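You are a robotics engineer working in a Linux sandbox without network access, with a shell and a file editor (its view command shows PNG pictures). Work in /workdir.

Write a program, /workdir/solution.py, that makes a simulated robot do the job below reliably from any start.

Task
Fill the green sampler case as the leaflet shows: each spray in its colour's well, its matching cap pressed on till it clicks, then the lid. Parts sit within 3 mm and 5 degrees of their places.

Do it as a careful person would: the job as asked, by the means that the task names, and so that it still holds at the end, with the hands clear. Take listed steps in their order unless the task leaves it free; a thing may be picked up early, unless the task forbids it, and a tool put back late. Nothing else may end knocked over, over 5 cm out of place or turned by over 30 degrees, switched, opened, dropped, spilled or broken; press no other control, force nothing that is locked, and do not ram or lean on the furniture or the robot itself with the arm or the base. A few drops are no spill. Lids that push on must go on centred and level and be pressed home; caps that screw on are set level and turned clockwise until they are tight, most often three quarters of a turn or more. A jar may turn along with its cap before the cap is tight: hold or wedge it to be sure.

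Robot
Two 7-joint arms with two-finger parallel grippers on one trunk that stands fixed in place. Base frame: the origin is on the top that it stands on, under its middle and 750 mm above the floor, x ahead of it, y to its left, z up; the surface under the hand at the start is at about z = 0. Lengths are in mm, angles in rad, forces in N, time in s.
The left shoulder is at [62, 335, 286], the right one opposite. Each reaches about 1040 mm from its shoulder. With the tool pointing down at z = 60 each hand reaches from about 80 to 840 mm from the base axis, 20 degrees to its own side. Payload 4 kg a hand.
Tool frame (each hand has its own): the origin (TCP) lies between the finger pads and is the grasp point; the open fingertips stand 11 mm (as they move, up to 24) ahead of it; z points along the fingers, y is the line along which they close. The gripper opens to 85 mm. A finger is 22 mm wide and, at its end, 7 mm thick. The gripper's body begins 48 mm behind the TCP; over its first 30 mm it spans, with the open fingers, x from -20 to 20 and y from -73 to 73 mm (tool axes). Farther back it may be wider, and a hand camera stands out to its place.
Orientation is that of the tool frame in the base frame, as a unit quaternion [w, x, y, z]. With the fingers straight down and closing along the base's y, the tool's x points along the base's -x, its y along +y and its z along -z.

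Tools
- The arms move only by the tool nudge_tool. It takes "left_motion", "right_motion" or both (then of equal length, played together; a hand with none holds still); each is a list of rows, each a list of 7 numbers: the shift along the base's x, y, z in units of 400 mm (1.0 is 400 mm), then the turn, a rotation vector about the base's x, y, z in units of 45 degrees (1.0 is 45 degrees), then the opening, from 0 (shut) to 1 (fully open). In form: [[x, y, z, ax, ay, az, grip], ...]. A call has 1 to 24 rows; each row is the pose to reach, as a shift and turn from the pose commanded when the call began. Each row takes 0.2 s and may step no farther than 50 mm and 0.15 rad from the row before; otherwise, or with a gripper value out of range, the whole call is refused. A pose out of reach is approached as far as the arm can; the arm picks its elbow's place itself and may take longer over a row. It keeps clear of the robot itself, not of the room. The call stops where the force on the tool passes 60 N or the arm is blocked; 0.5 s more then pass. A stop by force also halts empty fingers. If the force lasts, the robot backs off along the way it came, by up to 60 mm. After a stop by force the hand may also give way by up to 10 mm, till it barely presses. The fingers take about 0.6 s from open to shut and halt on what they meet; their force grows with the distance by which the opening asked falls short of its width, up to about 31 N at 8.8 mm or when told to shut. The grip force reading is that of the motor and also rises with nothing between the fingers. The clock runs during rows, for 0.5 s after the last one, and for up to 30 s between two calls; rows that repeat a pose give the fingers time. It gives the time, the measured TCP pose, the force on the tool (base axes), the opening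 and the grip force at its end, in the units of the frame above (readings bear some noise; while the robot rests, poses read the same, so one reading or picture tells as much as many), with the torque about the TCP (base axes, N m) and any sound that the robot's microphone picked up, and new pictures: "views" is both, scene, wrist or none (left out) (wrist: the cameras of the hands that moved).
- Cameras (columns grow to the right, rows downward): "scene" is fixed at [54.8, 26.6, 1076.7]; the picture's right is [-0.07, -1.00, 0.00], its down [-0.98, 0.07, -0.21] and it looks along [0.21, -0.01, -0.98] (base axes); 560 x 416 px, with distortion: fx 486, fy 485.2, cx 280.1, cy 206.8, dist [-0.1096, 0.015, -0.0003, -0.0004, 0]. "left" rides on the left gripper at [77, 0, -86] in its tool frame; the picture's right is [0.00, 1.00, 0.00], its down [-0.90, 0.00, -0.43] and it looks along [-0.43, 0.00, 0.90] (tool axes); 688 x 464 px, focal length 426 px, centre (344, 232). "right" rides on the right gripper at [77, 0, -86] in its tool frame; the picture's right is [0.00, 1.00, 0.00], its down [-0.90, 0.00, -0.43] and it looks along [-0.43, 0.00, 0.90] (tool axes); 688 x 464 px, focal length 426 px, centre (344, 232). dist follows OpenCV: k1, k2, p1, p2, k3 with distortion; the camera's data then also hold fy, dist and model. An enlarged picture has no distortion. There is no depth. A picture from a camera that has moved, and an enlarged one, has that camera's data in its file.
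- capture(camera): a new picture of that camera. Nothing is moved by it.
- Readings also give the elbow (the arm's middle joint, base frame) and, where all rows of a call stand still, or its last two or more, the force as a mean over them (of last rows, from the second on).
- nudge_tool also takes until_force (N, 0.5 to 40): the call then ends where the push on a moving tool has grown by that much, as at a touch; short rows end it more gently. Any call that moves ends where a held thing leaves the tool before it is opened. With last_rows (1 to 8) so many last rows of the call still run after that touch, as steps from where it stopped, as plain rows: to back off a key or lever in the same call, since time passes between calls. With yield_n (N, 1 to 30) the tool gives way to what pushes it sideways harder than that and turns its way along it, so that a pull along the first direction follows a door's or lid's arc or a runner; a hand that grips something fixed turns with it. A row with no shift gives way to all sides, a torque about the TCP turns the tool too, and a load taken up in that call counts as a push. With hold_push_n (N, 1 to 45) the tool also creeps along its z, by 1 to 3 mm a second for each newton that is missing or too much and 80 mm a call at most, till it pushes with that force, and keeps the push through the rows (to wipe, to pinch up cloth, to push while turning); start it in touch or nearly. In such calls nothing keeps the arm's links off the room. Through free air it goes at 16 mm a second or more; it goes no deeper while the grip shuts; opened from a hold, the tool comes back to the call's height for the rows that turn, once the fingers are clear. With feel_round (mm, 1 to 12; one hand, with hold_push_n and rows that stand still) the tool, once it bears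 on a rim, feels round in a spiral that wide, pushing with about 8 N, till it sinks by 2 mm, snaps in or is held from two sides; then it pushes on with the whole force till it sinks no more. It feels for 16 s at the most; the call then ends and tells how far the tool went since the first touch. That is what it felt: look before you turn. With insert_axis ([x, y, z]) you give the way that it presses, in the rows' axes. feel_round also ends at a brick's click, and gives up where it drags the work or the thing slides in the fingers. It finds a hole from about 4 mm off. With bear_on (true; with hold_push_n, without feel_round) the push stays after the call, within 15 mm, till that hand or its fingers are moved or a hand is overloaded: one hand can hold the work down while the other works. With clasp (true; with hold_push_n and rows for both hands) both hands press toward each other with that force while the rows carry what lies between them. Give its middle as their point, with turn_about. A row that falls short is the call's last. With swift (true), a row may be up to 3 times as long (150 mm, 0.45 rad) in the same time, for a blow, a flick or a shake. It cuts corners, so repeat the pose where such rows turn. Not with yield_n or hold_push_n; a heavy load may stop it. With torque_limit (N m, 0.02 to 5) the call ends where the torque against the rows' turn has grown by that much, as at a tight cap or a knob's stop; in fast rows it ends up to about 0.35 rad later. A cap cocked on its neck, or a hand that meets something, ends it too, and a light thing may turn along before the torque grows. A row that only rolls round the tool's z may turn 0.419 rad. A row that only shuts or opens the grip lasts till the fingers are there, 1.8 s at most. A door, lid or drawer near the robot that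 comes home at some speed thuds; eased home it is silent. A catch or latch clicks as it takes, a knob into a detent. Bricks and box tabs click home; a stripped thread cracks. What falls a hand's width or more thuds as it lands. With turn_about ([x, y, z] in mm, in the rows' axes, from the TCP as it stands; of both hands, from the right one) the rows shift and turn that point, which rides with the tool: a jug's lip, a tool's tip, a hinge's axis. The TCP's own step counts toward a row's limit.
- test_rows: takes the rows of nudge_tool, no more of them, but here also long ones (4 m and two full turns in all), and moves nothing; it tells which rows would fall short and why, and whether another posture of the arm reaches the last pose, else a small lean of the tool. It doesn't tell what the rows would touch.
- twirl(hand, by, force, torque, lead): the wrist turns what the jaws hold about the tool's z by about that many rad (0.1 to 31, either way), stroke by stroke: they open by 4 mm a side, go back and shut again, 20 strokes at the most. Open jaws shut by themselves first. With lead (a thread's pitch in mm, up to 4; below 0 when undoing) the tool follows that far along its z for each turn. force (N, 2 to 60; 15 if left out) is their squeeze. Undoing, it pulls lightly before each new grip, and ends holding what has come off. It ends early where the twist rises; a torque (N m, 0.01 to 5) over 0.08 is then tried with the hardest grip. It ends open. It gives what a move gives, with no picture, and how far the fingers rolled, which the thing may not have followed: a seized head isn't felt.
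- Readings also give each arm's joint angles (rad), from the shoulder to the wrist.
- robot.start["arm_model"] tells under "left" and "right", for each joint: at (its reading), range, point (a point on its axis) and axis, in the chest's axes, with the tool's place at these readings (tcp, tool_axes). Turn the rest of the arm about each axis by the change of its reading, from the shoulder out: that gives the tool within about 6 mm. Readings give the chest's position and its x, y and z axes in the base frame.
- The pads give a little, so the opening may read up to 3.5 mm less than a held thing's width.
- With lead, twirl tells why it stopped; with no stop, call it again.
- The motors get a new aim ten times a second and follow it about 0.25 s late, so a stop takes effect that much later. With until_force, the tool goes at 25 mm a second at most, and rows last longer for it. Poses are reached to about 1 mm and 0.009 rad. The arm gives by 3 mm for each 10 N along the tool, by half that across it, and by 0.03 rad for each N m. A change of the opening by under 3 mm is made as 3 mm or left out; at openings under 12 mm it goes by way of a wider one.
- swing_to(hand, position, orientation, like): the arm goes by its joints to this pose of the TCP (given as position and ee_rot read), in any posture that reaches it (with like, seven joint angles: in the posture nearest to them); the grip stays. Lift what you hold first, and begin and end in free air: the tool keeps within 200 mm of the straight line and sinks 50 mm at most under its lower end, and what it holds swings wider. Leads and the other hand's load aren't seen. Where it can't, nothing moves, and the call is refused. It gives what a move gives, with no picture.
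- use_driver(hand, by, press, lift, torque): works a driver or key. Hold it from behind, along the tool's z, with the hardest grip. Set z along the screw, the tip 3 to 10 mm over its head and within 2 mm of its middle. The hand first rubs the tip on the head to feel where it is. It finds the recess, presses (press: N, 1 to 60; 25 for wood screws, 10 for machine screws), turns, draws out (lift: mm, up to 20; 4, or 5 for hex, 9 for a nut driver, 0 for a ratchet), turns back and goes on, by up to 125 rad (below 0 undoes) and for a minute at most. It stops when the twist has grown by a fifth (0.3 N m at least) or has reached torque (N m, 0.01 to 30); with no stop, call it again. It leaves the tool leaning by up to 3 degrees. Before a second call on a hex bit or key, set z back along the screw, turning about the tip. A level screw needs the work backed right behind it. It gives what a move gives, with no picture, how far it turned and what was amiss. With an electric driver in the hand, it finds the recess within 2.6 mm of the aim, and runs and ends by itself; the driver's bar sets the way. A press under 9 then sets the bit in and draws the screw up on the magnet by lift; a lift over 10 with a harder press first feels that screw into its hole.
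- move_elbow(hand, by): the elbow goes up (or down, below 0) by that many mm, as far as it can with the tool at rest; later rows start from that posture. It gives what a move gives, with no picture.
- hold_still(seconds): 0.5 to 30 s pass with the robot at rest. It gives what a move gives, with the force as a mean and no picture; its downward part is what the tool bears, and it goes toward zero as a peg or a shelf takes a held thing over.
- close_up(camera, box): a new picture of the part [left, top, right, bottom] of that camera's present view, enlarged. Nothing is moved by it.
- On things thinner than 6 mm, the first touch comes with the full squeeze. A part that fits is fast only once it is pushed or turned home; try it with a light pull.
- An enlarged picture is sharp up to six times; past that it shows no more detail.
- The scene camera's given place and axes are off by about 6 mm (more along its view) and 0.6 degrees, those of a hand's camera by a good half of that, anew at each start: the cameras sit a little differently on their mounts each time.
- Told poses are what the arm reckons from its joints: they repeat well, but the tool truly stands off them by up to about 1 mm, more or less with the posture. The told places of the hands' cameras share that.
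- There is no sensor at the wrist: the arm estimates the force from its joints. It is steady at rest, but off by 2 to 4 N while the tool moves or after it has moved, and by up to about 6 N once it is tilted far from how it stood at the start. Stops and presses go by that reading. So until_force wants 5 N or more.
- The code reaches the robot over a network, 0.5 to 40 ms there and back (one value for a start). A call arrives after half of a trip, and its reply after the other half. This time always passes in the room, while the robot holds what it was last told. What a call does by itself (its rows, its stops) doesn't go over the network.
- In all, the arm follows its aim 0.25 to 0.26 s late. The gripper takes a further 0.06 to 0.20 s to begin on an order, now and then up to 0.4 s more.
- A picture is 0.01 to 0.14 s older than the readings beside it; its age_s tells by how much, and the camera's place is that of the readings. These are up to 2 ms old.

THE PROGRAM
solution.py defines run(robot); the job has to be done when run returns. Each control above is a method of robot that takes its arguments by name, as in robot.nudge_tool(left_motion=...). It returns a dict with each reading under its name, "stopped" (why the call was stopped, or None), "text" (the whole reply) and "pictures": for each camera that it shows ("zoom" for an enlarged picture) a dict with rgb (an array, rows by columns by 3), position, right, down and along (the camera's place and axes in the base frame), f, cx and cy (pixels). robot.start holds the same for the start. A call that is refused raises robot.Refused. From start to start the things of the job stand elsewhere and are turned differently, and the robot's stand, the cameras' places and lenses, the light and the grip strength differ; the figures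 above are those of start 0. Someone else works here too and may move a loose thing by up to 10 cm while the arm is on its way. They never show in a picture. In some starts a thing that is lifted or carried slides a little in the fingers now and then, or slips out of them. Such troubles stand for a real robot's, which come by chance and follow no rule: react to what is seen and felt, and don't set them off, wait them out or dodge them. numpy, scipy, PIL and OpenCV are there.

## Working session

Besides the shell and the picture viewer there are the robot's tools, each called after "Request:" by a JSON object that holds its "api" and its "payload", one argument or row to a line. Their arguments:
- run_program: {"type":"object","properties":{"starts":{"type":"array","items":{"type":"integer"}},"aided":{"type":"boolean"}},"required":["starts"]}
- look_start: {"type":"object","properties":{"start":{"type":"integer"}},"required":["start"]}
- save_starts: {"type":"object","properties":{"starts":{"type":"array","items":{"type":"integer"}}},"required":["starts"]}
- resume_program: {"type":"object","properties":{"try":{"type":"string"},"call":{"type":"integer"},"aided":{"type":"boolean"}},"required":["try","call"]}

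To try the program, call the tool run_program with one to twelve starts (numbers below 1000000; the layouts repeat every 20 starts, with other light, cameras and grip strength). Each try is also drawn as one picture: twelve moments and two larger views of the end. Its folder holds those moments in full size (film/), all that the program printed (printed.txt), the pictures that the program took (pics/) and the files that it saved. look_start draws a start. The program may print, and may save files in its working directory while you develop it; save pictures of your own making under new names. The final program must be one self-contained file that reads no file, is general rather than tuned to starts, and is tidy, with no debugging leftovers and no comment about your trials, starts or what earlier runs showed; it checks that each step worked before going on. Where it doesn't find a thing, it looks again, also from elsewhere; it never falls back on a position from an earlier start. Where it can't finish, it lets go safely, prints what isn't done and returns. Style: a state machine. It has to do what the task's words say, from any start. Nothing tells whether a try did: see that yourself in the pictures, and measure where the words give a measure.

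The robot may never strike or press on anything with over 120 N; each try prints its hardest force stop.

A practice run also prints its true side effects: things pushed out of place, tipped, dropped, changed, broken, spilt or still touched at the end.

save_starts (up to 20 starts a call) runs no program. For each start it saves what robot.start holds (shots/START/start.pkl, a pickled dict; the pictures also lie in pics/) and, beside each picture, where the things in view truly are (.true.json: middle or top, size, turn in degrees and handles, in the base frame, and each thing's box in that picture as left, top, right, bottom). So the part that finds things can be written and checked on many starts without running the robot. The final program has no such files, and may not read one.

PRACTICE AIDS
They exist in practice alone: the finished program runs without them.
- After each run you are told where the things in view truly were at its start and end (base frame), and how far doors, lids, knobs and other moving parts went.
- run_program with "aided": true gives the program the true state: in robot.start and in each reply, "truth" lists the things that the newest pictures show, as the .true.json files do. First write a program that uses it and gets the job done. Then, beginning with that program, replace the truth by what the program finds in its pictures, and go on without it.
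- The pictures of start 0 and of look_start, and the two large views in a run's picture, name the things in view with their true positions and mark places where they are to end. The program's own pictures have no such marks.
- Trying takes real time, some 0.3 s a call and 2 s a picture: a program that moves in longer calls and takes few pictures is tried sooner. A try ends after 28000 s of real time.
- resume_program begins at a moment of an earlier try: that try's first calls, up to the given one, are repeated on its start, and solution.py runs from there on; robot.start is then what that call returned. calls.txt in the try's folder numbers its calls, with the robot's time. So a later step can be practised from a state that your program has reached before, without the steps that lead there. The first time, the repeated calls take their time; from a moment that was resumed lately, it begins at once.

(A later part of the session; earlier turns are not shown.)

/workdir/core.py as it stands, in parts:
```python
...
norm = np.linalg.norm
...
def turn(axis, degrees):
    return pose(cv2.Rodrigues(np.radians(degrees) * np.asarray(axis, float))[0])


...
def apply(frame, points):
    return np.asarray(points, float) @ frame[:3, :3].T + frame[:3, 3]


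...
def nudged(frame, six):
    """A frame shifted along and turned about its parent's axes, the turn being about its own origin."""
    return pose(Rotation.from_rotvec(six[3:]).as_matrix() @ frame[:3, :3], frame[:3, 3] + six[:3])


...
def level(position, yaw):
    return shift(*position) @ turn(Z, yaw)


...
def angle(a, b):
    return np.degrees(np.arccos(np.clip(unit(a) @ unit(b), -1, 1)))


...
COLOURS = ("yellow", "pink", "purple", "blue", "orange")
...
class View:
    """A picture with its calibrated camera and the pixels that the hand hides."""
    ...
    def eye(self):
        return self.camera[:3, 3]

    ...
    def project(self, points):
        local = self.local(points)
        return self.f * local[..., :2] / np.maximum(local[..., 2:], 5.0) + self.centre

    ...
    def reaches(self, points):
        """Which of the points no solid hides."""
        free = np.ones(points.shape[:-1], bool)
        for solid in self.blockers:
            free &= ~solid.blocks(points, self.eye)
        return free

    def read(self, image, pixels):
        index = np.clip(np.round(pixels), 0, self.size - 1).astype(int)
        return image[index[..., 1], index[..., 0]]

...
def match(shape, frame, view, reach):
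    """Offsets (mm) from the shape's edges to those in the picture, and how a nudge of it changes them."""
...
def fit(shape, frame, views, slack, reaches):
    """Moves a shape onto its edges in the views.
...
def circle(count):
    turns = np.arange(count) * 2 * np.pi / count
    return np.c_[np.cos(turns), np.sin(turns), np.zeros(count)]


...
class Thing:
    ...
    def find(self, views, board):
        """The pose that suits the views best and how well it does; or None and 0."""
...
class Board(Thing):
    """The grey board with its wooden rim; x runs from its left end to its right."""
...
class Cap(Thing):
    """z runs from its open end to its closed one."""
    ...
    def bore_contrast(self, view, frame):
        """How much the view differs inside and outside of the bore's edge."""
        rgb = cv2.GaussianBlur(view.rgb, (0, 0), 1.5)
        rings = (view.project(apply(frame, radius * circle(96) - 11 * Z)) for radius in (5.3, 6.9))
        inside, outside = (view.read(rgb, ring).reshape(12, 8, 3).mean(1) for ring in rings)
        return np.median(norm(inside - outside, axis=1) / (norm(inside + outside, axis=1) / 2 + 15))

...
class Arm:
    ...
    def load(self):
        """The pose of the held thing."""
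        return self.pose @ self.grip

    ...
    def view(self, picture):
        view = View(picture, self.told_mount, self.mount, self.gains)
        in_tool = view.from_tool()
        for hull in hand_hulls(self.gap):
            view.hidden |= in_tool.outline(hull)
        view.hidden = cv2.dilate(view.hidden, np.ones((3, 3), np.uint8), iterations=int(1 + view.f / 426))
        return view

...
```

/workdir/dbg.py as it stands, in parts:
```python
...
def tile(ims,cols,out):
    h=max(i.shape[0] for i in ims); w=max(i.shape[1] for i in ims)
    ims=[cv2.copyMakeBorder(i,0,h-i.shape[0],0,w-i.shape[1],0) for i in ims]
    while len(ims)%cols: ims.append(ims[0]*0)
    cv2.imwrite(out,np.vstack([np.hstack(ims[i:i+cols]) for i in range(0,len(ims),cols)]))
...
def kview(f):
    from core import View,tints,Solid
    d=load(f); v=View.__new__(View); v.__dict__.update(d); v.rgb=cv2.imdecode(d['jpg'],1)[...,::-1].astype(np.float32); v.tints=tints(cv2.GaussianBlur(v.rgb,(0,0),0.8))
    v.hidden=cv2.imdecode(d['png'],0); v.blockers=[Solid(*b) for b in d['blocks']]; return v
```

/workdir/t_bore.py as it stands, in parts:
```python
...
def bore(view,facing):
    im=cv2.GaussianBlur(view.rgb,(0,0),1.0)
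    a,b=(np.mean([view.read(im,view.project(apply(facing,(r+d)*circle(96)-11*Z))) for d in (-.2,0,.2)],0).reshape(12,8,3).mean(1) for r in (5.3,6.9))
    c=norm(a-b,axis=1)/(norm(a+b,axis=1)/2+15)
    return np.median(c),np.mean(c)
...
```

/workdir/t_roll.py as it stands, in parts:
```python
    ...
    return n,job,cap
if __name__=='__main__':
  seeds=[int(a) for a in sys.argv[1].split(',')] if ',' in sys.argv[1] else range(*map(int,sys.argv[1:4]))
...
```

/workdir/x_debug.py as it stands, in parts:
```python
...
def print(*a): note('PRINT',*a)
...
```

View /workdir/runs/049_start91/film.png

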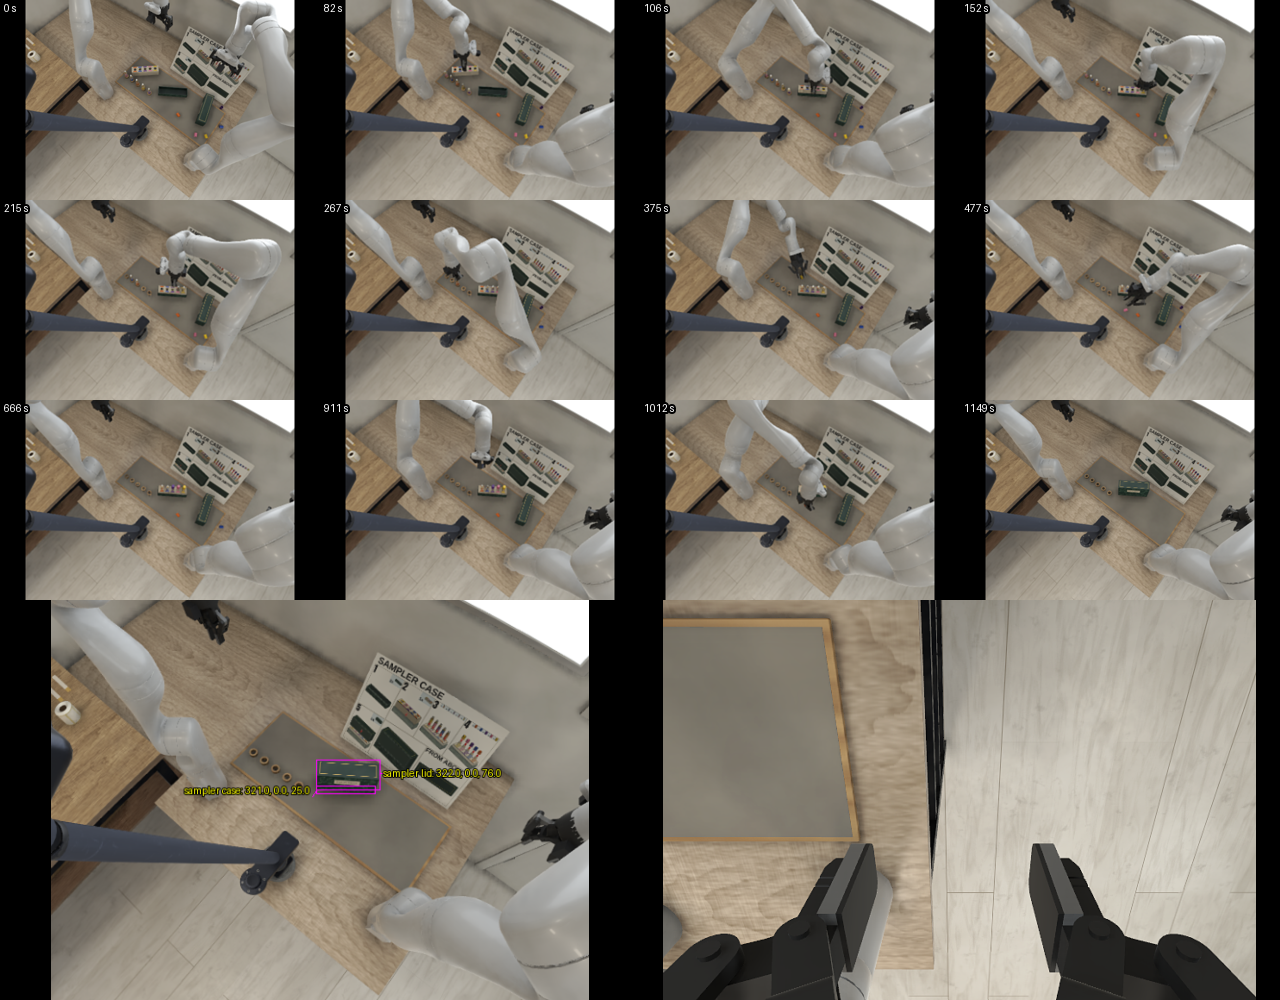

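```bash
cd /workdir && cat mont.py; grep -n -E "close_up|capture" runs/049_start91/calls.txt | awk '$2>600 && $2<1020' | cut -d: -f2 | awk '{printf "%s@%s(%s) ",$1,$2,substr($4,1,2)}'; echo; ls runs/049_start91/pics/*.png | sed 's/.*\///' | tr '\n' ' ' | cut -c900-2600
```

```text
import sys,cv2,numpy as np
out,cols,sc=sys.argv[1],int(sys.argv[2]),float(sys.argv[3]); fs=sys.argv[4:]
ims=[]
for f in fs:
    im=cv2.imread(f); 
    im=cv2.resize(im,(int(688*sc),int(464*sc)),interpolation=cv2.INTER_AREA)
    cv2.putText(im,'/'.join(f.split('/')[-3:])[-34:],(3,14),0,0.45,(0,255,255),1); ims.append(im)
while len(ims)%cols: ims.append(ims[0]*0)
cv2.imwrite(out,np.vstack([np.hstack(ims[i:i+cols]) for i in range(0,len(ims),cols)]))
314@600.8(cl) 318@604.8(cl) 321@608.3(cl) 330@623.6(cl) 334@633.6(cl) 339@650.3(cl) 349@674.7(cl) 356@693.4(cl) 364@716.9(cl) 367@722.8(cl) 373@729.3(cl) 375@734.7(cl) 377@736.9(cl) 380@740.1(cl) 386@747.5(cl) 388@750.4(cl) 390@752.6(cl) 393@755.9(cl) 399@763.3(cl) 401@767.5(cl) 403@769.5(cl) 406@772.7(cl) 411@779.2(cl) 413@782.3(ca) 415@786.1(cl) 417@788.1(cl) 420@791.3(cl) 430@812.2(cl) 432@816.4(cl) 434@821.9(cl) 437@827.4(cl) 441@832.1(cl) 444@839.5(cl) 448@851.5(ca) 454@865.5(cl) 456@869.4(cl) 462@884.7(cl) 464@890.4(cl) 467@896.0(cl) 473@902.5(cl) 477@912.6(cl) 482@922.0(cl) 484@925.7(cl) 487@931.4(cl) 491@935.9(cl) 493@940.2(cl) 495@942.4(cl) 498@945.8(cl) 507@961.4(cl) 509@965.4(cl) 515@984.5(cl) 518@997.9(cl) 521@1003.5(cl) 525@1007.8(cl) 527@1011.8(cl) 
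png 261_zoom.png 266_zoom.png 269_zoom.png 273_zoom.png 277_zoom.png 282_zoom.png 289_zoom.png 292_zoom.png 296_zoom.png 298_zoom.png 300_zoom.png 303_zoom.png 312_zoom.png 314_zoom.png 317_zoom.png 321_zoom.png 327_zoom.png 330_zoom.png 335_zoom.png 341_zoom.png 344_zoom.png 350_zoom.png 354_zoom.png 358_zoom.png 361_zoom.png 370_zoom.png 375_zoom.png 380_zoom.png 391_zoom.png 398_zoom.png 407_zoom.png 410_zoom.png 416_zoom.png 418_zoom.png 420_zoom.png 424_zoom.png 430_zoom.png 432_zoom.png 434_zoom.png 437_zoom.png 443_zoom.png 445_zoom.png 447_zoom.png 450_zoom.png 456_zoom.png 458_right.png 460_zoom.png 462_zoom.png 465_zoom.png 475_zoom.png 477_zoom.png 480_zoom.png 483_zoom.png 487_zoom.png 490_zoom.png 494_right.png 501_zoom.png 503_zoom.png 509_zoom.png 511_zoom.png 514_zoom.png 520_zoom.png 525_zoom.png 530_zoom.png 532_zoom.png 535_zoom.png 539_zoom.png 541_zoom.png 543_zoom.png 546_zoom.png 556_zoom.png 558_zoom.png 564_zoom.png 567_zoom.png 570_zoom.png 574_zoom.png 577_zoom.png 582_zoom.png 586_zoom.png 589_zoom.png 594_zoom.png 598_zoom.png 600_zoom.png 604_zoom.png 612_zoom.png 617_zoom.png 620_right.png 626_right.png 629_zoom.png 631_zoom.png 635_right.png 639_right.png 642_right.png 
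```

```bash
cd /workdir/runs/049_start91/pics && python3 /workdir/mont.py /workdir/my/m91.png 5 0.4 361_zoom.png 370_zoom.png 375_zoom.png 380_zoom.png 391_zoom.png 398_zoom.png 407_zoom.png 410_zoom.png 416_zoom.png 418_zoom.png 424_zoom.png 437_zoom.png 450_zoom.png 465_zoom.png 475_zoom.png 477_zoom.png 480_zoom.png 483_zoom.png 487_zoom.png 490_zoom.png 501_zoom.png 503_zoom.png 509_zoom.png 514_zoom.png 520_zoom.png
```

```text
(no output)
```

View /workdir/my/m91.png

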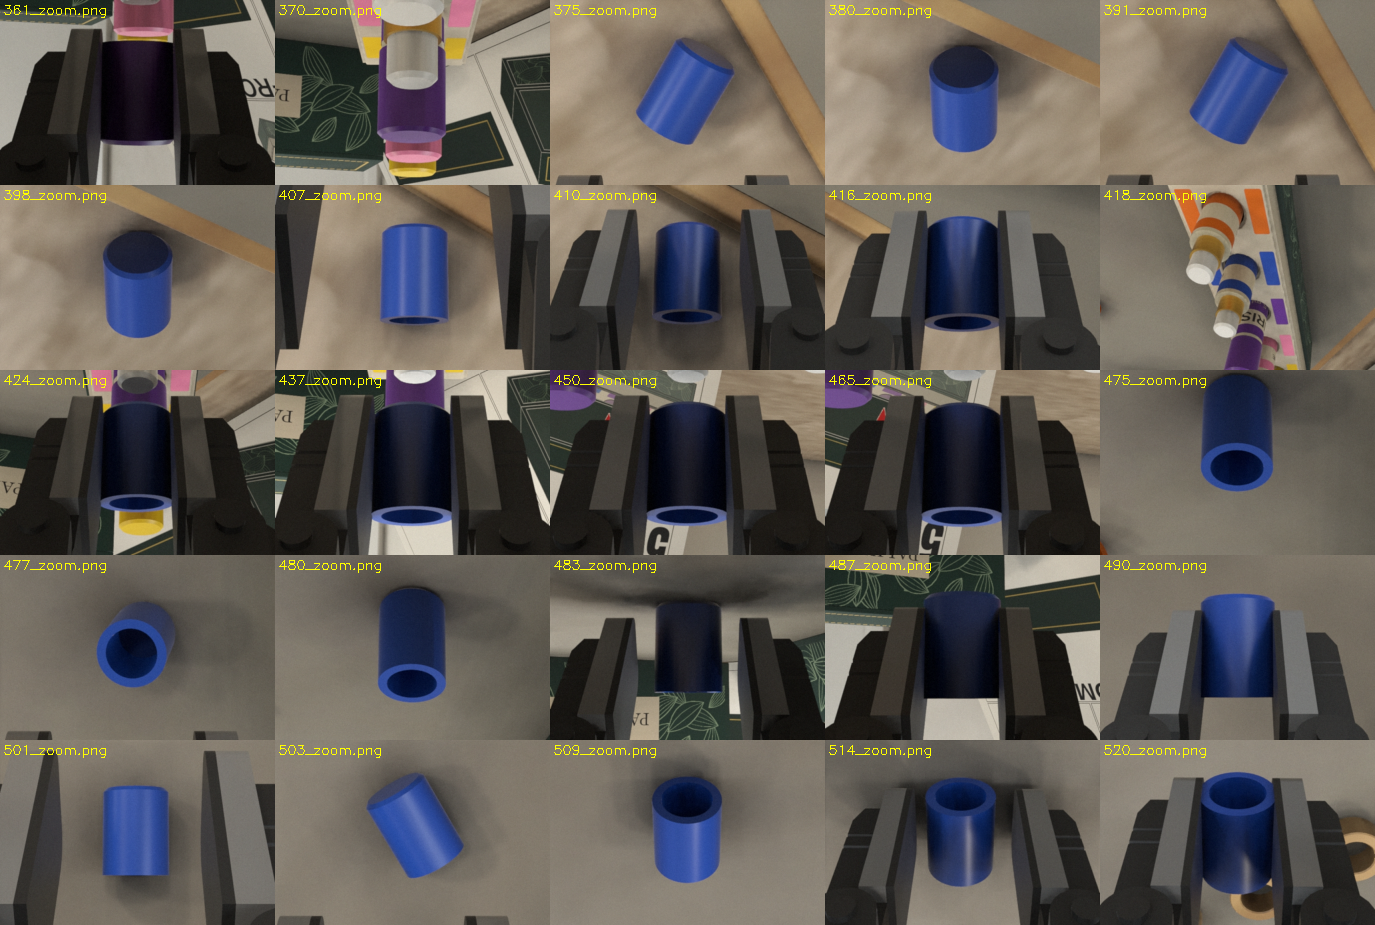

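```bash
cd /workdir && cat dbg.py; cat t_bore.py | head -30; cat runs/049_start91/pics/380_zoom.json; grep -h " bore " runs/0[34]*/log.txt | awk '{print $3}' | python3 -c "
import sys,numpy as np
a=np.array([float(x) for x in sys.stdin]); print(len(a)); print(np.histogram(a,[0,.03,.05,.07,.09,.12,.15,.2,.25,.3,.4,2]))"
```

```text
import pickle,cv2,numpy as np
def load(f): return pickle.load(open(f,'rb'))
def draw(view,items,k=1,gamma=1.0):
    "items: (shape, frame, bgr)"
    from core import apply,inv
    im=(255*(view.rgb[...,::-1]/255)**gamma).astype(np.uint8)
    im[view.hidden>0]=(im[view.hidden>0]*0.6+np.array([60,0,60])).astype(np.uint8)
    im=cv2.resize(im,None,fx=k,fy=k,interpolation=cv2.INTER_CUBIC)
    for shape,T,col in items:
        e=shape(apply(inv(T),view.eye)); 
        for u,v in (view.project(apply(T,e[:,:3]))+.5)*k-.5:
            if abs(u)<1e4 and abs(v)<1e4: cv2.circle(im,(int(round(u*16)),int(round(v*16))),12,col,-1,cv2.LINE_AA,4)
    return im
def tile(ims,cols,out):
    h=max(i.shape[0] for i in ims); w=max(i.shape[1] for i in ims)
    ims=[cv2.copyMakeBorder(i,0,h-i.shape[0],0,w-i.shape[1],0) for i in ims]
    while len(ims)%cols: ims.append(ims[0]*0)
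    cv2.imwrite(out,np.vstack([np.hstack(ims[i:i+cols]) for i in range(0,len(ims),cols)]))
def view(f):
    from core import View,tints
    d=load(f); v=View.__new__(View); v.__dict__.update(d); v.blockers=d.get("blockers",[]); v.rgb=v.rgb.astype(np.float32); v.tints=tints(cv2.GaussianBlur(v.rgb,(0,0),0.8)); return v
def kview(f):
    from core import View,tints,Solid
    d=load(f); v=View.__new__(View); v.__dict__.update(d); v.rgb=cv2.imdecode(d['jpg'],1)[...,::-1].astype(np.float32); v.tints=tints(cv2.GaussianBlur(v.rgb,(0,0),0.8))
    v.hidden=cv2.imdecode(d['png'],0); v.blockers=[Solid(*b) for b in d['blocks']]; return v
import re,glob,sys,numpy as np
from core import *
from dbg import kview
np.set_printoptions(precision=2,suppress=True,linewidth=200)
def bore(view,facing):
    im=cv2.GaussianBlur(view.rgb,(0,0),1.0)
    a,b=(np.mean([view.read(im,view.project(apply(facing,(r+d)*circle(96)-11*Z))) for d in (-.2,0,.2)],0).reshape(12,8,3).mean(1) for r in (5.3,6.9))
    c=norm(a-b,axis=1)/(norm(a+b,axis=1)/2+15)
    return np.median(c),np.mean(c)
out=[]
for lg in sorted(glob.glob('runs/03[5-9]_*/log.txt')):
    L=open(lg).readlines()
    for l,n in zip(L,L[1:]):
        m=re.match(r'\d+ +see (\w+) cap (\S+) (\S+) \[(.*?)\] err \[(.*?)\] (k\d+)',l)
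        if m and 'bore' in n and float(m[2])>0.62:
            f=glob.glob(lg[:-7]+m[6]+'*.pkl')[0]; v=kview(f); cap=Cap(COLOURS.index(m[1])); F=v.frame
            facing=F if F[:3,2]@(v.eye-F[:3,3])<0 else F@turn(X,180)
            facing=fit(cap.edges,facing,[v],cap.slack,(1,.6,.4))[0]
            a=angle(facing[:3,2],F[:3,3]-v.eye)
            if a<75: out.append((*bore(v,facing),float(n.split()[2]),a,f[5:-8],m[1]))
out.sort()
print(np.array([o[0] for o in out if o[2]<.5])); print(np.array([o[0] for o in out if o[2]>.5]))
for o in out:
    if .04<o[0]<.2: print(np.array(o[:4]),*o[4:])
{"position": [245.8, -227.7, 161.5], "right": [0.8674, 0.4976, 0.0042], "down": [0.3473, -0.6116, 0.7108], "along": [0.3562, -0.6151, -0.7033], "f": 2070.8, "cx": 350.1, "cy": 236.1, "age_s": 0.035}527
(array([215,   4,   7,   5,   2,   4,  12,   4,  10,  46, 218]), array([0.  , 0.03, 0.05, 0.07, 0.09, 0.12, 0.15, 0.2 , 0.25, 0.3 , 0.4 ,
       2.  ]))
```

```bash
cd /workdir && cat > t_bore2.py <<'E'
import re,glob,sys,json,pickle,numpy as np
from core import *
from dbg import kview
from PIL import Image
np.set_printoptions(precision=2,suppress=True,linewidth=200)
items=[]
for lg in sorted(glob.glob('runs/03[5-9]_*/log.txt')+glob.glob('runs/04[0-8]_*/log.txt')):
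    L=open(lg).readlines()
    for l,n in zip(L,L[1:]):
        m=re.match(r'\d+ +see (\w+) cap (\S+) (\S+) .*(k\d+)$',l.strip())
        if m and ' bore ' in n:
            g=glob.glob(lg[:-7]+m[4]+'*.pkl')
            if g: items.append((g[0],m[1],float(n.split()[2])))
def raw(f):
    d=json.load(open(f[:-4]+'.json')); d['rgb']=np.array(Image.open(f).convert('RGB'))
    return View(d,np.eye(4),np.eye(4))
def both(cap,v,F):
    facing=F if F[:3,2]@(v.eye-F[:3,3])<0 else F@turn(X,180)
    a,b=(fit(cap.edges,fr,[v],cap.slack,(1,.6,.4)) for fr in (facing,facing@turn(X,180)))
    return a,b
if __name__=='__main__':
    out=[]
    for f,c,old in items[int(sys.argv[1])::2]:
        v=kview(f); cap=Cap(COLOURS.index(c)); a,b=both(cap,v,v.frame)
        out.append((f,c,old,cap.bore_contrast(v,a[0]),cap.bore_contrast(v,b[0]@turn(X,180)),a[1],b[1],angle(a[0][:3,2],a[0][:3,3]-v.eye),a[0],b[0]))
    pickle.dump(out,open(f'my/bore{sys.argv[1]}.pkl','wb'))
E
(python3 t_bore2.py 0 & python3 t_bore2.py 1; wait); python3 - <<'E'
import pickle,numpy as np
np.set_printoptions(precision=2,suppress=True,linewidth=200)
o=sum((pickle.load(open(f'/workdir/my/bore{i}.pkl','rb')) for i in (0,1)),[]); print(len(o))
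o.sort(key=lambda r:r[3])
for r in o:
    if 0.04<r[3]<0.27 or 0.04<r[4]<0.2: print(r[0][5:-8],r[1],np.array(r[2:8]))
E
```

```text
527
046_start63/k060 pink [ 0.01  0.04  0.01  1.    1.   44.9 ]
047_start77/k062 yellow [ 0.02  0.04  0.02  1.    1.   44.77]
037_start14/k042 yellow [ 0.    0.04  0.01  1.    1.   44.47]
047_start78/k145 orange [ 0.02  0.04  0.02  1.    1.   44.33]
038_start22/k061 pink [ 0.    0.04  0.04  0.73  0.76 44.03]
038_start27/k061 purple [ 0.    0.04  0.03  0.82  0.83 45.11]
040_start49/k055 pink [ 0.01  0.04  0.01  1.    1.   45.03]
046_start72/k070 purple [ 0.01  0.04  0.01  0.97  0.98 45.47]
038_start20/k098 orange [ 0.35  0.04  0.09  0.49  0.5  44.94]
037_start15/k082 blue [ 0.07  0.04  0.02  0.97  0.97 44.79]
046_start72/k045 yellow [ 0.03  0.04  0.03  0.99  0.99 44.75]
038_start20/k102 orange [ 0.3   0.04  0.08  0.47  0.5  44.6 ]
038_start29/k066 pink [ 0.    0.04  0.01  1.    1.   44.9 ]
043_start58/k108 orange [ 0.01  0.04  0.01  1.    1.   44.69]
039_start34/k045 yellow [ 0.02  0.04  0.02  1.    1.   44.04]
046_start69/k052 yellow [ 0.01  0.04  0.01  0.99  0.99 44.83]
039_start36/k085 blue [ 0.03  0.04  0.04  0.82  0.85 64.71]
042_start47/k029 blue [ 0.01  0.05  0.01  1.    1.   44.75]
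038_start32/k042 yellow [ 0.02  0.05  0.03  0.96  0.96 45.07]
039_start29/k055 pink [ 0.02  0.05  0.02  0.99  0.98 44.51]
038_start32/k072 purple [ 0.    0.05  0.06  0.78  0.82 44.35]
043_start56/k085 blue [ 0.04  0.05  0.06  0.79  0.85 64.14]
038_start37/k084 blue [ 0.3   0.05  0.17  0.58  0.64 45.  ]
047_start76/k115 blue [ 0.03  0.05  0.05  0.82  0.84 63.97]
038_start22/k045 yellow [ 0.35  0.05  0.06  0.44  0.43 45.28]
038_start20/k054 yellow [ 0.    0.05  0.04  0.47  0.56 44.36]
038_start20/k110 orange [ 0.49  0.05  0.04  0.86  0.91 79.46]
043_start52/k045 yellow [ 0.03  0.05  0.03  1.    1.   44.78]
043_start59/k047 yellow [ 0.02  0.05  0.02  1.    1.   44.52]
038_start22/k042 yellow [ 0.35  0.05  0.06  0.46  0.5  44.65]
046_start71/k088 blue [ 0.02  0.05  0.02  0.88  0.89 44.26]
038_start20/k042 yellow [ 0.    0.05  0.06  0.48  0.68 44.55]
048_start82/k045 yellow [ 0.03  0.05  0.03  0.61  0.61 45.07]
038_start39/k042 yellow [ 0.09  0.05  0.01  1.    1.   44.64]
038_start36/k091 orange [ 0.02  0.05  0.06  0.48  0.58 44.69]
039_start22/k119 orange [ 0.01  0.05  0.02  0.98  0.98 44.72]
040_start40/k053 pink [ 0.06  0.06  0.06  0.44  0.43 15.22]
040_start42/k109 orange [ 0.02  0.06  0.02  0.99  0.99 44.32]
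046_start62/k100 orange [ 0.01  0.06  0.01  0.99  0.99 44.93]
038_start37/k081 blue [ 0.28  0.06  0.12  0.63  0.67 44.6 ]
048_start82/k118 orange [ 0.03  0.06  0.04  0.99  1.   56.87]
035_start2/k095 orange [ 0.07  0.06  0.02  0.99  0.99 44.93]
038_start37/k087 blue [ 0.28  0.07  0.11  0.63  0.68 44.61]
038_start33/k096 orange [ 0.09  0.07  0.08  0.5   0.6  44.79]
038_start32/k086 purple [ 0.    0.07  0.06  0.87  0.85 88.17]
038_start20/k051 yellow [ 0.07  0.08  0.08  0.49  0.51 45.21]
039_start24/k065 pink [ 0.02  0.09  0.07  0.04  0.09 55.15]
038_start32/k094 blue [ 0.    0.09  0.1   0.63  0.64 44.47]
038_start37/k090 blue [ 0.3   0.09  0.14  0.59  0.63 45.15]
038_start20/k048 yellow [ 0.16  0.09  0.1   0.5   0.62 44.86]
039_start24/k068 pink [ 0.07  0.1   0.07  0.06  0.1  55.4 ]
038_start20/k045 yellow [ 0.16  0.1   0.1   0.48  0.52 44.96]
038_start20/k106 orange [ 0.3   0.12  0.19  0.55  0.57 45.25]
048_start79/k055 pink [ 0.15  0.15  0.08  1.    1.   45.61]
036_start5/k042 yellow [ 0.05  0.15  0.01  0.79  0.82 44.58]
048_start79/k058 pink [ 0.15  0.16  0.08  1.    1.   45.25]
036_start8/k050 pink [ 0.19  0.16  0.04  0.73  0.75 45.57]
039_start35/k060 pink [ 0.18  0.18  0.15  1.    0.57 62.86]
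040_start51/k060 pink [ 0.18  0.18  0.17  0.51  0.49 60.29]
038_start28/k061 pink [ 0.93  0.18  0.08  1.    0.96 57.92]
038_start28/k067 pink [ 0.    0.19  0.09  0.97  0.9  83.22]
039_start28/k055 pink [ 0.2   0.19  0.07  1.    1.   58.46]
047_start75/k072 pink [ 0.19  0.19  0.19  1.    0.52 59.62]
037_start8/k050 pink [ 0.95  0.21  0.08  1.    0.97 58.07]
039_start31/k060 pink [ 0.21  0.21  0.08  1.    0.96 60.09]
046_start71/k060 pink [ 0.22  0.22  0.17  1.    0.48 60.3 ]
038_start28/k068 pink [ 0.98  0.23  0.08  1.    0.96 61.48]
043_start55/k060 pink [ 0.24  0.24  0.18  1.    0.54 59.59]
037_start15/k057 pink [ 0.91  0.24  0.09  1.    0.99 62.5 ]
040_start48/k055 pink [ 0.23  0.24  0.19  0.47  0.54 57.86]
048_start88/k055 pink [ 0.26  0.25  0.08  1.    0.95 56.02]
037_start11/k042 yellow [ 1.    0.27  0.15  0.99  0.95 55.44]
040_start51/k045 yellow [ 0.29  0.29  0.16  1.    0.97 55.43]
047_start75/k087 pink [ 0.29  0.3   0.12  1.    1.   45.01]
037_start11/k055 pink [ 0.98  0.3   0.12  1.    0.95 59.71]
046_start72/k055 pink [ 0.31  0.31  0.14  1.    1.   45.19]
046_start72/k100 orange [ 0.31  0.31  0.14  1.    1.   44.96]
047_start75/k045 yellow [ 0.32  0.32  0.17  1.    0.97 45.15]
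046_start74/k055 pink [ 0.32  0.32  0.2   0.98  0.48 45.47]
036_start5/k046 yellow [ 1.    0.32  0.11  1.    1.   44.71]
040_start50/k045 yellow [ 0.34  0.34  0.18  1.    0.99 45.44]
043_start54/k055 pink [ 0.34  0.34  0.19  1.    1.   45.57]
038_start32/k050 pink [ 1.    0.34  0.14  1.    1.   44.96]
047_start77/k045 yellow [ 0.35  0.34  0.18  1.    1.   45.14]
046_start71/k045 yellow [ 0.34  0.34  0.14  1.    0.96 56.08]
043_start52/k100 orange [ 0.35  0.35  0.15  1.    0.99 45.29]
043_start52/k055 pink [ 0.35  0.35  0.12  1.    1.   45.63]
040_start40/k059 pink [ 0.35  0.36  0.16  1.    1.   45.3 ]
038_start20/k057 yellow [ 1.    0.36  0.18  1.    0.98 45.04]
046_start70/k045 yellow [ 0.36  0.36  0.13  1.    0.5  45.06]
048_start80/k055 pink [ 0.35  0.36  0.16  1.    0.49 45.8 ]
046_start63/k045 yellow [ 0.36  0.36  0.14  0.93  0.93 60.72]
038_start32/k109 orange [ 1.    0.36  0.15  1.    0.99 44.65]
043_start58/k045 yellow [ 0.36  0.36  0.16  1.    1.   44.83]
038_start38/k042 yellow [ 1.    0.36  0.15  1.    0.98 44.95]
038_start29/k048 yellow [ 1.    0.37  0.15  1.    1.   45.22]
039_start20/k055 pink [ 0.37  0.37  0.14  1.    0.99 45.91]
039_start20/k045 yellow [ 0.37  0.37  0.14  1.    0.99 45.18]
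038_start20/k064 pink [ 0.95  0.37  0.18  1.    0.97 45.11]
043_start60/k055 pink [ 0.37  0.37  0.13  1.    1.   45.92]
043_start64/k065 purple [ 0.36  0.37  0.18  1.    1.   45.33]
036_start0/k042 yellow [ 1.    0.37  0.13  1.    0.99 44.8 ]
046_start65/k100 orange [ 0.37  0.37  0.16  1.    0.99 45.12]
040_start45/k109 orange [ 0.38  0.38  0.14  1.    0.99 45.49]
040_start45/k054 yellow [ 0.38  0.38  0.18  1.    1.   44.83]
037_start3/k042 yellow [ 1.    0.38  0.16  0.91  0.9  60.72]
047_start75/k062 yellow [ 0.39  0.39  0.17  1.    1.   44.81]
039_start20/k062 pink [ 0.39  0.39  0.16  1.    1.   45.39]
048_start82/k068 pink [ 0.38  0.39  0.14  1.    1.   45.33]
035_start4/k058 purple [ 1.    0.39  0.17  1.    0.99 45.07]
040_start43/k045 yellow [ 0.39  0.39  0.13  0.87  0.88 60.8 ]
046_start73/k055 pink [ 0.39  0.39  0.14  0.98  0.98 45.77]
036_start3/k042 yellow [ 1.    0.39  0.14  0.88  0.87 60.34]
046_start71/k103 orange [ 0.4   0.4   0.2   1.    1.   45.26]
048_start85/k100 orange [ 0.4   0.4   0.15  1.    1.   45.13]
048_start83/k045 yellow [ 0.4   0.4   0.15  0.96  0.96 60.4 ]
048_start83/k099 orange [ 0.4   0.41  0.16  1.    1.   45.02]
048_start89/k090 orange [ 0.41  0.41  0.19  0.99  0.99 45.06]
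048_start87/k097 orange [ 0.41  0.41  0.17  0.98  0.98 45.37]
040_start43/k060 pink [ 0.41  0.42  0.19  1.    1.   45.5 ]
039_start22/k073 pink [ 0.42  0.42  0.18  1.    1.   45.53]
048_start90/k045 yellow [ 0.42  0.42  0.18  1.    1.   45.84]
048_start87/k090 orange [ 0.42  0.43  0.18  0.98  0.98 45.55]
040_start48/k083 blue [ 0.43  0.43  0.17  1.    1.   45.6 ]
040_start42/k118 orange [ 0.43  0.43  0.18  1.    1.   45.26]
048_start86/k108 orange [ 0.43  0.43  0.16  1.    0.98 45.52]
040_start47/k062 pink [ 0.44  0.44  0.19  1.    0.99 45.49]
043_start67/k090 orange [ 0.44  0.44  0.2   1.    1.   45.24]
039_start29/k090 orange [ 0.44  0.44  0.18  1.    0.99 45.06]
040_start49/k090 orange [ 0.44  0.44  0.17  1.    1.   44.96]
043_start53/k065 pink [ 0.44  0.44  0.17  1.    1.   45.78]
036_start1/k055 pink [ 0.91  0.45  0.2   1.    0.99 45.09]
040_start49/k045 yellow [ 0.45  0.45  0.19  1.    0.99 45.08]
036_start0/k049 pink [ 0.93  0.45  0.16  1.    0.97 45.07]
040_start51/k103 orange [ 0.46  0.46  0.2   1.    1.   45.22]
038_start29/k114 orange [ 1.    0.46  0.17  1.    1.   44.73]
048_start86/k044 yellow [ 0.48  0.48  0.2   1.    1.   45.49]
046_start66/k044 yellow [ 0.49  0.49  0.18  1.    0.99 45.62]
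047_start78/k104 purple [ 0.49  0.51  0.18  0.99  0.99 45.11]
047_start78/k089 pink [ 0.51  0.51  0.16  1.    1.   45.3 ]
046_start61/k060 pink [ 0.52  0.52  0.18  0.98  0.97 44.99]
048_start83/k074 purple [ 0.53  0.53  0.19  0.98  0.99 46.04]
```

```bash
cd /workdir && cat > t_bore3.py <<'E'
from t_bore2 import *
from dbg import tile
o={r[0][5:-8]:r for r in sum((pickle.load(open(f'/workdir/my/bore{i}.pkl','rb')) for i in (0,1)),[])}
cases=[(k,kview(o[k][0]),o[k][8]) for k in '048_start79/k058 036_start5/k042 036_start8/k050 039_start35/k060 040_start51/k060 038_start28/k061 047_start75/k072 038_start20/k106 038_start37/k090 040_start48/k055'.split()]
cap=Cap(3); board=Board(); board.frame=level((281,0,4.5),-90)
ex=[]
for n,m in (('375','380'),('391','398')):
    v0,v=(raw(f'runs/049_start91/pics/{x}_zoom.png') for x in (n,m))
    F,_=cap.find([v],board); a,b=both(cap,v,F); print(m,cap.bore_contrast(v,a[0]),a[1],b[1]); cases.append((m,v,a[0])); ex.append((m,v,a[0]))
pickle.dump(ex,open('my/bore91.pkl','wb'))
ims=[]
for k,v,F in cases:
    im=(255*(v.rgb[...,::-1].clip(0,255)/255)**0.7).astype(np.uint8).copy()
    for r in (5.3,6.9,8.5):
        for u in v.project(apply(F,r*circle(24)-11*Z)): cv2.circle(im,tuple(np.round(u).astype(int)),1,(0,255,0),-1)
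    c=np.round(v.project(apply(F,-11*Z))).astype(int); im=cv2.copyMakeBorder(im,200,200,200,200,0)[c[1]+80:c[1]+320,c[0]+80:c[0]+320].copy()
    cv2.putText(im,k,(3,14),0,0.45,(0,255,255),1); ims.append(im)
tile(ims,6,'my/bore.png')
E
python3 t_bore3.py
```

```text
380 0.01926144 0.6651376146788991 0.5972222222222222
398 0.09091267 0.6009174311926605 0.5972222222222222
```

View /workdir/my/bore.png

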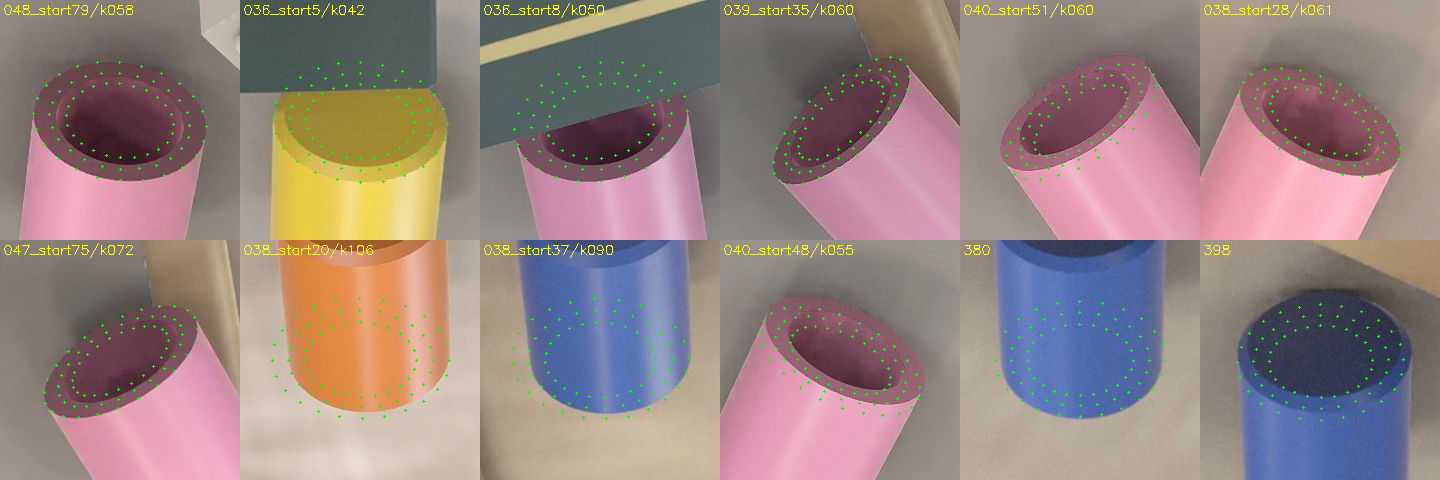

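```bash
cd /workdir && cat > t_bore4.py <<'E'
from t_bore2 import *
o=sum((pickle.load(open(f'/workdir/my/bore{i}.pkl','rb')) for i in (0,1)),[])
R=[(5.3,6.9),(4.5,6.9),(4.5,6.6),(4,6.6),(3.5,6.6),(3,6.6),(4,6.4),(2,6.6),(4,6.9)]
def c(view,rgb,frame,radii):
    rings=(view.project(apply(frame,r*circle(96)-11*Z)) for r in radii)
    a,b=(view.read(rgb,x).reshape(12,8,3).mean(1) for x in rings)
    return np.median(norm(a-b,axis=1)/(norm(a+b,axis=1)/2+15))
rows=[];names=[]
rng=np.random.default_rng(0)
def add(name,v,F,label,sh):
    rgb=cv2.GaussianBlur(v.rgb,(0,0),1.5)
    for j in range(4):
        G=nudged(F,np.r_[rng.normal(0,0.45*(j>0),2),0,0,0,0])
        rows.append([label,sh,j]+[c(v,rgb,G,r) for r in R]); names.append(name)
for r in o:
    if r[7]>75 or r[5]<0.3: continue
    add(r[0][5:-8],kview(r[0]),r[8],r[3]>0.14 and 'start5/k042' not in r[0],r[5])
for m,v,F in pickle.load(open('my/bore91.pkl','rb'))[1:]: add(m,v,F,False,.6)
pickle.dump((R,names,np.array(rows,float)),open('my/bore4.pkl','wb'))
E
python3 t_bore4.py; python3 - <<'E'
import pickle,numpy as np
np.set_printoptions(precision=3,suppress=True,linewidth=200)
R,names,a=pickle.load(open('/workdir/my/bore4.pkl','rb')); names=np.array(names)
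for noisy in (0,1):
  s=(a[:,2]>0)==noisy
  for i,r in enumerate(R):
    op,cl=a[s&(a[:,0]>0),3+i],a[s&(a[:,0]==0),3+i]
    print(noisy,r,'open',np.percentile(op,[0,1,5,50]),'closed',np.percentile(cl,[50,95,99,100]))
print(a[names=='398'])
s=(a[:,2]==0)&(a[:,0]==0); k=np.argsort(-a[s,6])[:10]; print(*zip(names[s][k],a[s,6][k].round(2)))
s=(a[:,2]==0)&(a[:,0]==1); k=np.argsort(a[s,6])[:6]; print(*zip(names[s][k],a[s,6][k].round(2)))
E
```

```text
0 (5.3, 6.9) open [0.148 0.174 0.242 0.456] closed [0.028 0.061 0.099 0.15 ]
0 (4.5, 6.9) open [0.208 0.229 0.278 0.525] closed [0.035 0.076 0.108 0.349]
0 (4.5, 6.6) open [0.153 0.203 0.274 0.515] closed [0.024 0.065 0.102 0.239]
0 (4, 6.6) open [0.157 0.211 0.276 0.54 ] closed [0.03  0.075 0.125 0.24 ]
0 (3.5, 6.6) open [0.159 0.205 0.282 0.558] closed [0.034 0.088 0.13  0.239]
0 (3, 6.6) open [0.164 0.21  0.295 0.568] closed [0.04  0.102 0.141 0.242]
0 (4, 6.4) open [0.08  0.193 0.281 0.503] closed [0.026 0.068 0.109 0.129]
0 (2, 6.6) open [0.156 0.199 0.304 0.586] closed [0.05  0.132 0.199 0.335]
0 (4, 6.9) open [0.214 0.229 0.291 0.55 ] closed [0.04  0.089 0.151 0.35 ]
1 (5.3, 6.9) open [0.035 0.108 0.155 0.402] closed [0.029 0.078 0.117 0.303]
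1 (4.5, 6.9) open [0.079 0.19  0.242 0.485] closed [0.037 0.097 0.179 0.311]
1 (4.5, 6.6) open [0.018 0.1   0.184 0.43 ] closed [0.026 0.075 0.144 0.277]
1 (4, 6.6) open [0.022 0.109 0.191 0.457] closed [0.031 0.088 0.151 0.276]
1 (3.5, 6.6) open [0.027 0.127 0.198 0.472] closed [0.036 0.097 0.155 0.294]
1 (3, 6.6) open [0.028 0.136 0.215 0.487] closed [0.042 0.109 0.161 0.3  ]
1 (4, 6.4) open [0.015 0.087 0.158 0.388] closed [0.026 0.079 0.112 0.227]
1 (2, 6.6) open [0.042 0.151 0.222 0.514] closed [0.052 0.13  0.215 0.43 ]
1 (4, 6.9) open [0.082 0.173 0.25  0.509] closed [0.042 0.11  0.196 0.315]
[[0.    0.6   0.    0.091 0.091 0.048 0.059 0.062 0.06  0.051 0.075 0.103]
 [0.    0.6   1.    0.09  0.089 0.048 0.056 0.061 0.062 0.05  0.072 0.101]
 [0.    0.6   2.    0.121 0.125 0.056 0.059 0.068 0.076 0.049 0.072 0.125]
 [0.    0.6   3.    0.087 0.18  0.14  0.15  0.154 0.153 0.128 0.159 0.201]]
(np.str_('036_start5/k042'), np.float64(0.24)) (np.str_('038_start37/k084'), np.float64(0.13)) (np.str_('038_start37/k081'), np.float64(0.13)) (np.str_('038_start32/k094'), np.float64(0.12)) (np.str_('038_start37/k090'), np.float64(0.1)) (np.str_('038_start20/k106'), np.float64(0.1)) (np.str_('048_start82/k118'), np.float64(0.1)) (np.str_('038_start20/k051'), np.float64(0.09)) (np.str_('038_start20/k045'), np.float64(0.08)) (np.str_('038_start20/k048'), np.float64(0.08))
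(np.str_('040_start45/k045'), np.float64(0.16)) (np.str_('039_start31/k060'), np.float64(0.19)) (np.str_('046_start71/k060'), np.float64(0.21)) (np.str_('040_start51/k060'), np.float64(0.21)) (np.str_('039_start35/k060'), np.float64(0.22)) (np.str_('047_start75/k072'), np.float64(0.23))
```

```bash
cd /workdir && cat > t_bore5.py <<'E'
from t_bore2 import *
o=sum((pickle.load(open(f'/workdir/my/bore{i}.pkl','rb')) for i in (0,1)),[])
R=[(5.3,6.9),(4.5,6.9),(4,6.9),(3.5,6.9),(4,6.6),(4,7.1)]
def c(view,rgb,frame,radii):
    P=[apply(frame,r*circle(96)-11*Z) for r in radii]
    a,b=(view.read(rgb,view.project(x)).reshape(12,8,3).mean(1) for x in P)
    ok=view.reaches(P[1]).reshape(12,8).all(1)
    return np.median((norm(a-b,axis=1)/(norm(a+b,axis=1)/2+15))[ok if ok.sum()>3 else slice(None)])
rows=[];names=[]
rng=np.random.default_rng(0)
def add(name,v,F,label,n=3):
    rgb=cv2.GaussianBlur(v.rgb,(0,0),1.5); cap=Cap(3 if name=='398' else COLOURS.index(col[name]))
    for j in range(n):
        a,b=both(cap,v,nudged(F,np.r_[rng.normal(0,0.7*(j>0),2),0,0,0,rng.normal(0,0.04*(j>0))]))
        rows.append([label,a[1],j]+[c(v,rgb,G,r) for r in R for G in (a[0],b[0]@turn(X,180))]); names.append(name)
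col={r[0][5:-8]:r[1] for r in o}
for r in o[int(sys.argv[1])::2]:
    if r[7]>75 or r[5]<0.3: continue
    v=kview(r[0]); add(r[0][5:-8],v,v.frame,r[3]>0.14 and 'start5/k042' not in r[0])
for m,v,F in pickle.load(open('my/bore91.pkl','rb'))[1:]: add(m,v,F,False,8)
pickle.dump((R,names,np.array(rows,float)),open(f'my/bore5_{sys.argv[1]}.pkl','wb'))
E
(python3 t_bore5.py 0 & python3 t_bore5.py 1; wait); python3 - <<'E'
import pickle,numpy as np
np.set_printoptions(precision=3,suppress=True,linewidth=200)
d=[pickle.load(open(f'/workdir/my/bore5_{i}.pkl','rb')) for i in (0,1)]; R=d[0][0]; names=np.array(d[0][1]+d[1][1]); a=np.vstack([d[0][2],d[1][2]])
for i,r in enumerate(R):
    f,w=a[:,3+2*i],a[:,4+2*i]
    for n,x in (('f',f),('w',w),('mean',(f+w)/2),('geo',np.sqrt(f*w))):
        op,cl=x[a[:,0]>0],x[a[:,0]==0]
        print(r,n,'open',np.percentile(op,[0,.5,2,50]),'closed',np.percentile(cl,[50,98,99.5,100]),'398',x[names=='398'].max().round(3))
E
```

```text
(5.3, 6.9) f open [0.099 0.146 0.179 0.453] closed [0.028 0.094 0.126 0.15 ] 398 0.135
(5.3, 6.9) w open [0.01  0.039 0.081 0.238] closed [0.013 0.114 0.171 0.188] 398 0.081
(5.3, 6.9) mean open [0.099 0.11  0.135 0.344] closed [0.02  0.097 0.132 0.154] 398 0.082
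(5.3, 6.9) geo open [0.053 0.079 0.122 0.328] closed [0.019 0.094 0.126 0.151] 398 0.075
(4.5, 6.9) f open [0.168 0.208 0.236 0.523] closed [0.035 0.104 0.18  0.349] 398 0.162
(4.5, 6.9) w open [0.017 0.061 0.124 0.299] closed [0.018 0.144 0.211 0.318] 398 0.096
(4.5, 6.9) mean open [0.145 0.148 0.183 0.411] closed [0.027 0.135 0.181 0.293] 398 0.103
(4.5, 6.9) geo open [0.067 0.119 0.172 0.392] closed [0.025 0.125 0.151 0.292] 398 0.084
(4, 6.9) f open [0.138 0.214 0.238 0.55 ] closed [0.04  0.139 0.216 0.35 ] 398 0.156
(4, 6.9) w open [0.018 0.069 0.132 0.315] closed [0.021 0.15  0.225 0.315] 398 0.116
(4, 6.9) mean open [0.147 0.173 0.191 0.429] closed [0.03  0.145 0.195 0.284] 398 0.107
(4, 6.9) geo open [0.07  0.144 0.182 0.409] closed [0.029 0.136 0.191 0.283] 398 0.096
(3.5, 6.9) f open [0.133 0.188 0.234 0.568] closed [0.044 0.151 0.225 0.349] 398 0.165
(3.5, 6.9) w open [0.021 0.072 0.141 0.329] closed [0.024 0.167 0.235 0.295] 398 0.109
(3.5, 6.9) mean open [0.139 0.153 0.202 0.449] closed [0.034 0.153 0.207 0.263] 398 0.112
(3.5, 6.9) geo open [0.077 0.15  0.183 0.423] closed [0.032 0.135 0.206 0.261] 398 0.1
(4, 6.6) f open [0.122 0.16  0.222 0.54 ] closed [0.03  0.103 0.152 0.24 ] 398 0.09
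(4, 6.6) w open [0.012 0.038 0.102 0.25 ] closed [0.016 0.122 0.208 0.253] 398 0.061
(4, 6.6) mean open [0.085 0.14  0.182 0.395] closed [0.022 0.124 0.166 0.228] 398 0.067
(4, 6.6) geo open [0.043 0.105 0.167 0.359] closed [0.021 0.099 0.163 0.227] 398 0.066
(4, 7.1) f open [0.14  0.216 0.241 0.551] closed [0.059 0.154 0.22  0.371] 398 0.206
(4, 7.1) w open [0.031 0.107 0.149 0.39 ] closed [0.04  0.197 0.273 0.327] 398 0.15
(4, 7.1) mean open [0.167 0.176 0.204 0.473] closed [0.048 0.181 0.211 0.306] 398 0.143
(4, 7.1) geo open [0.099 0.166 0.185 0.466] closed [0.046 0.168 0.194 0.305] 398 0.142
```

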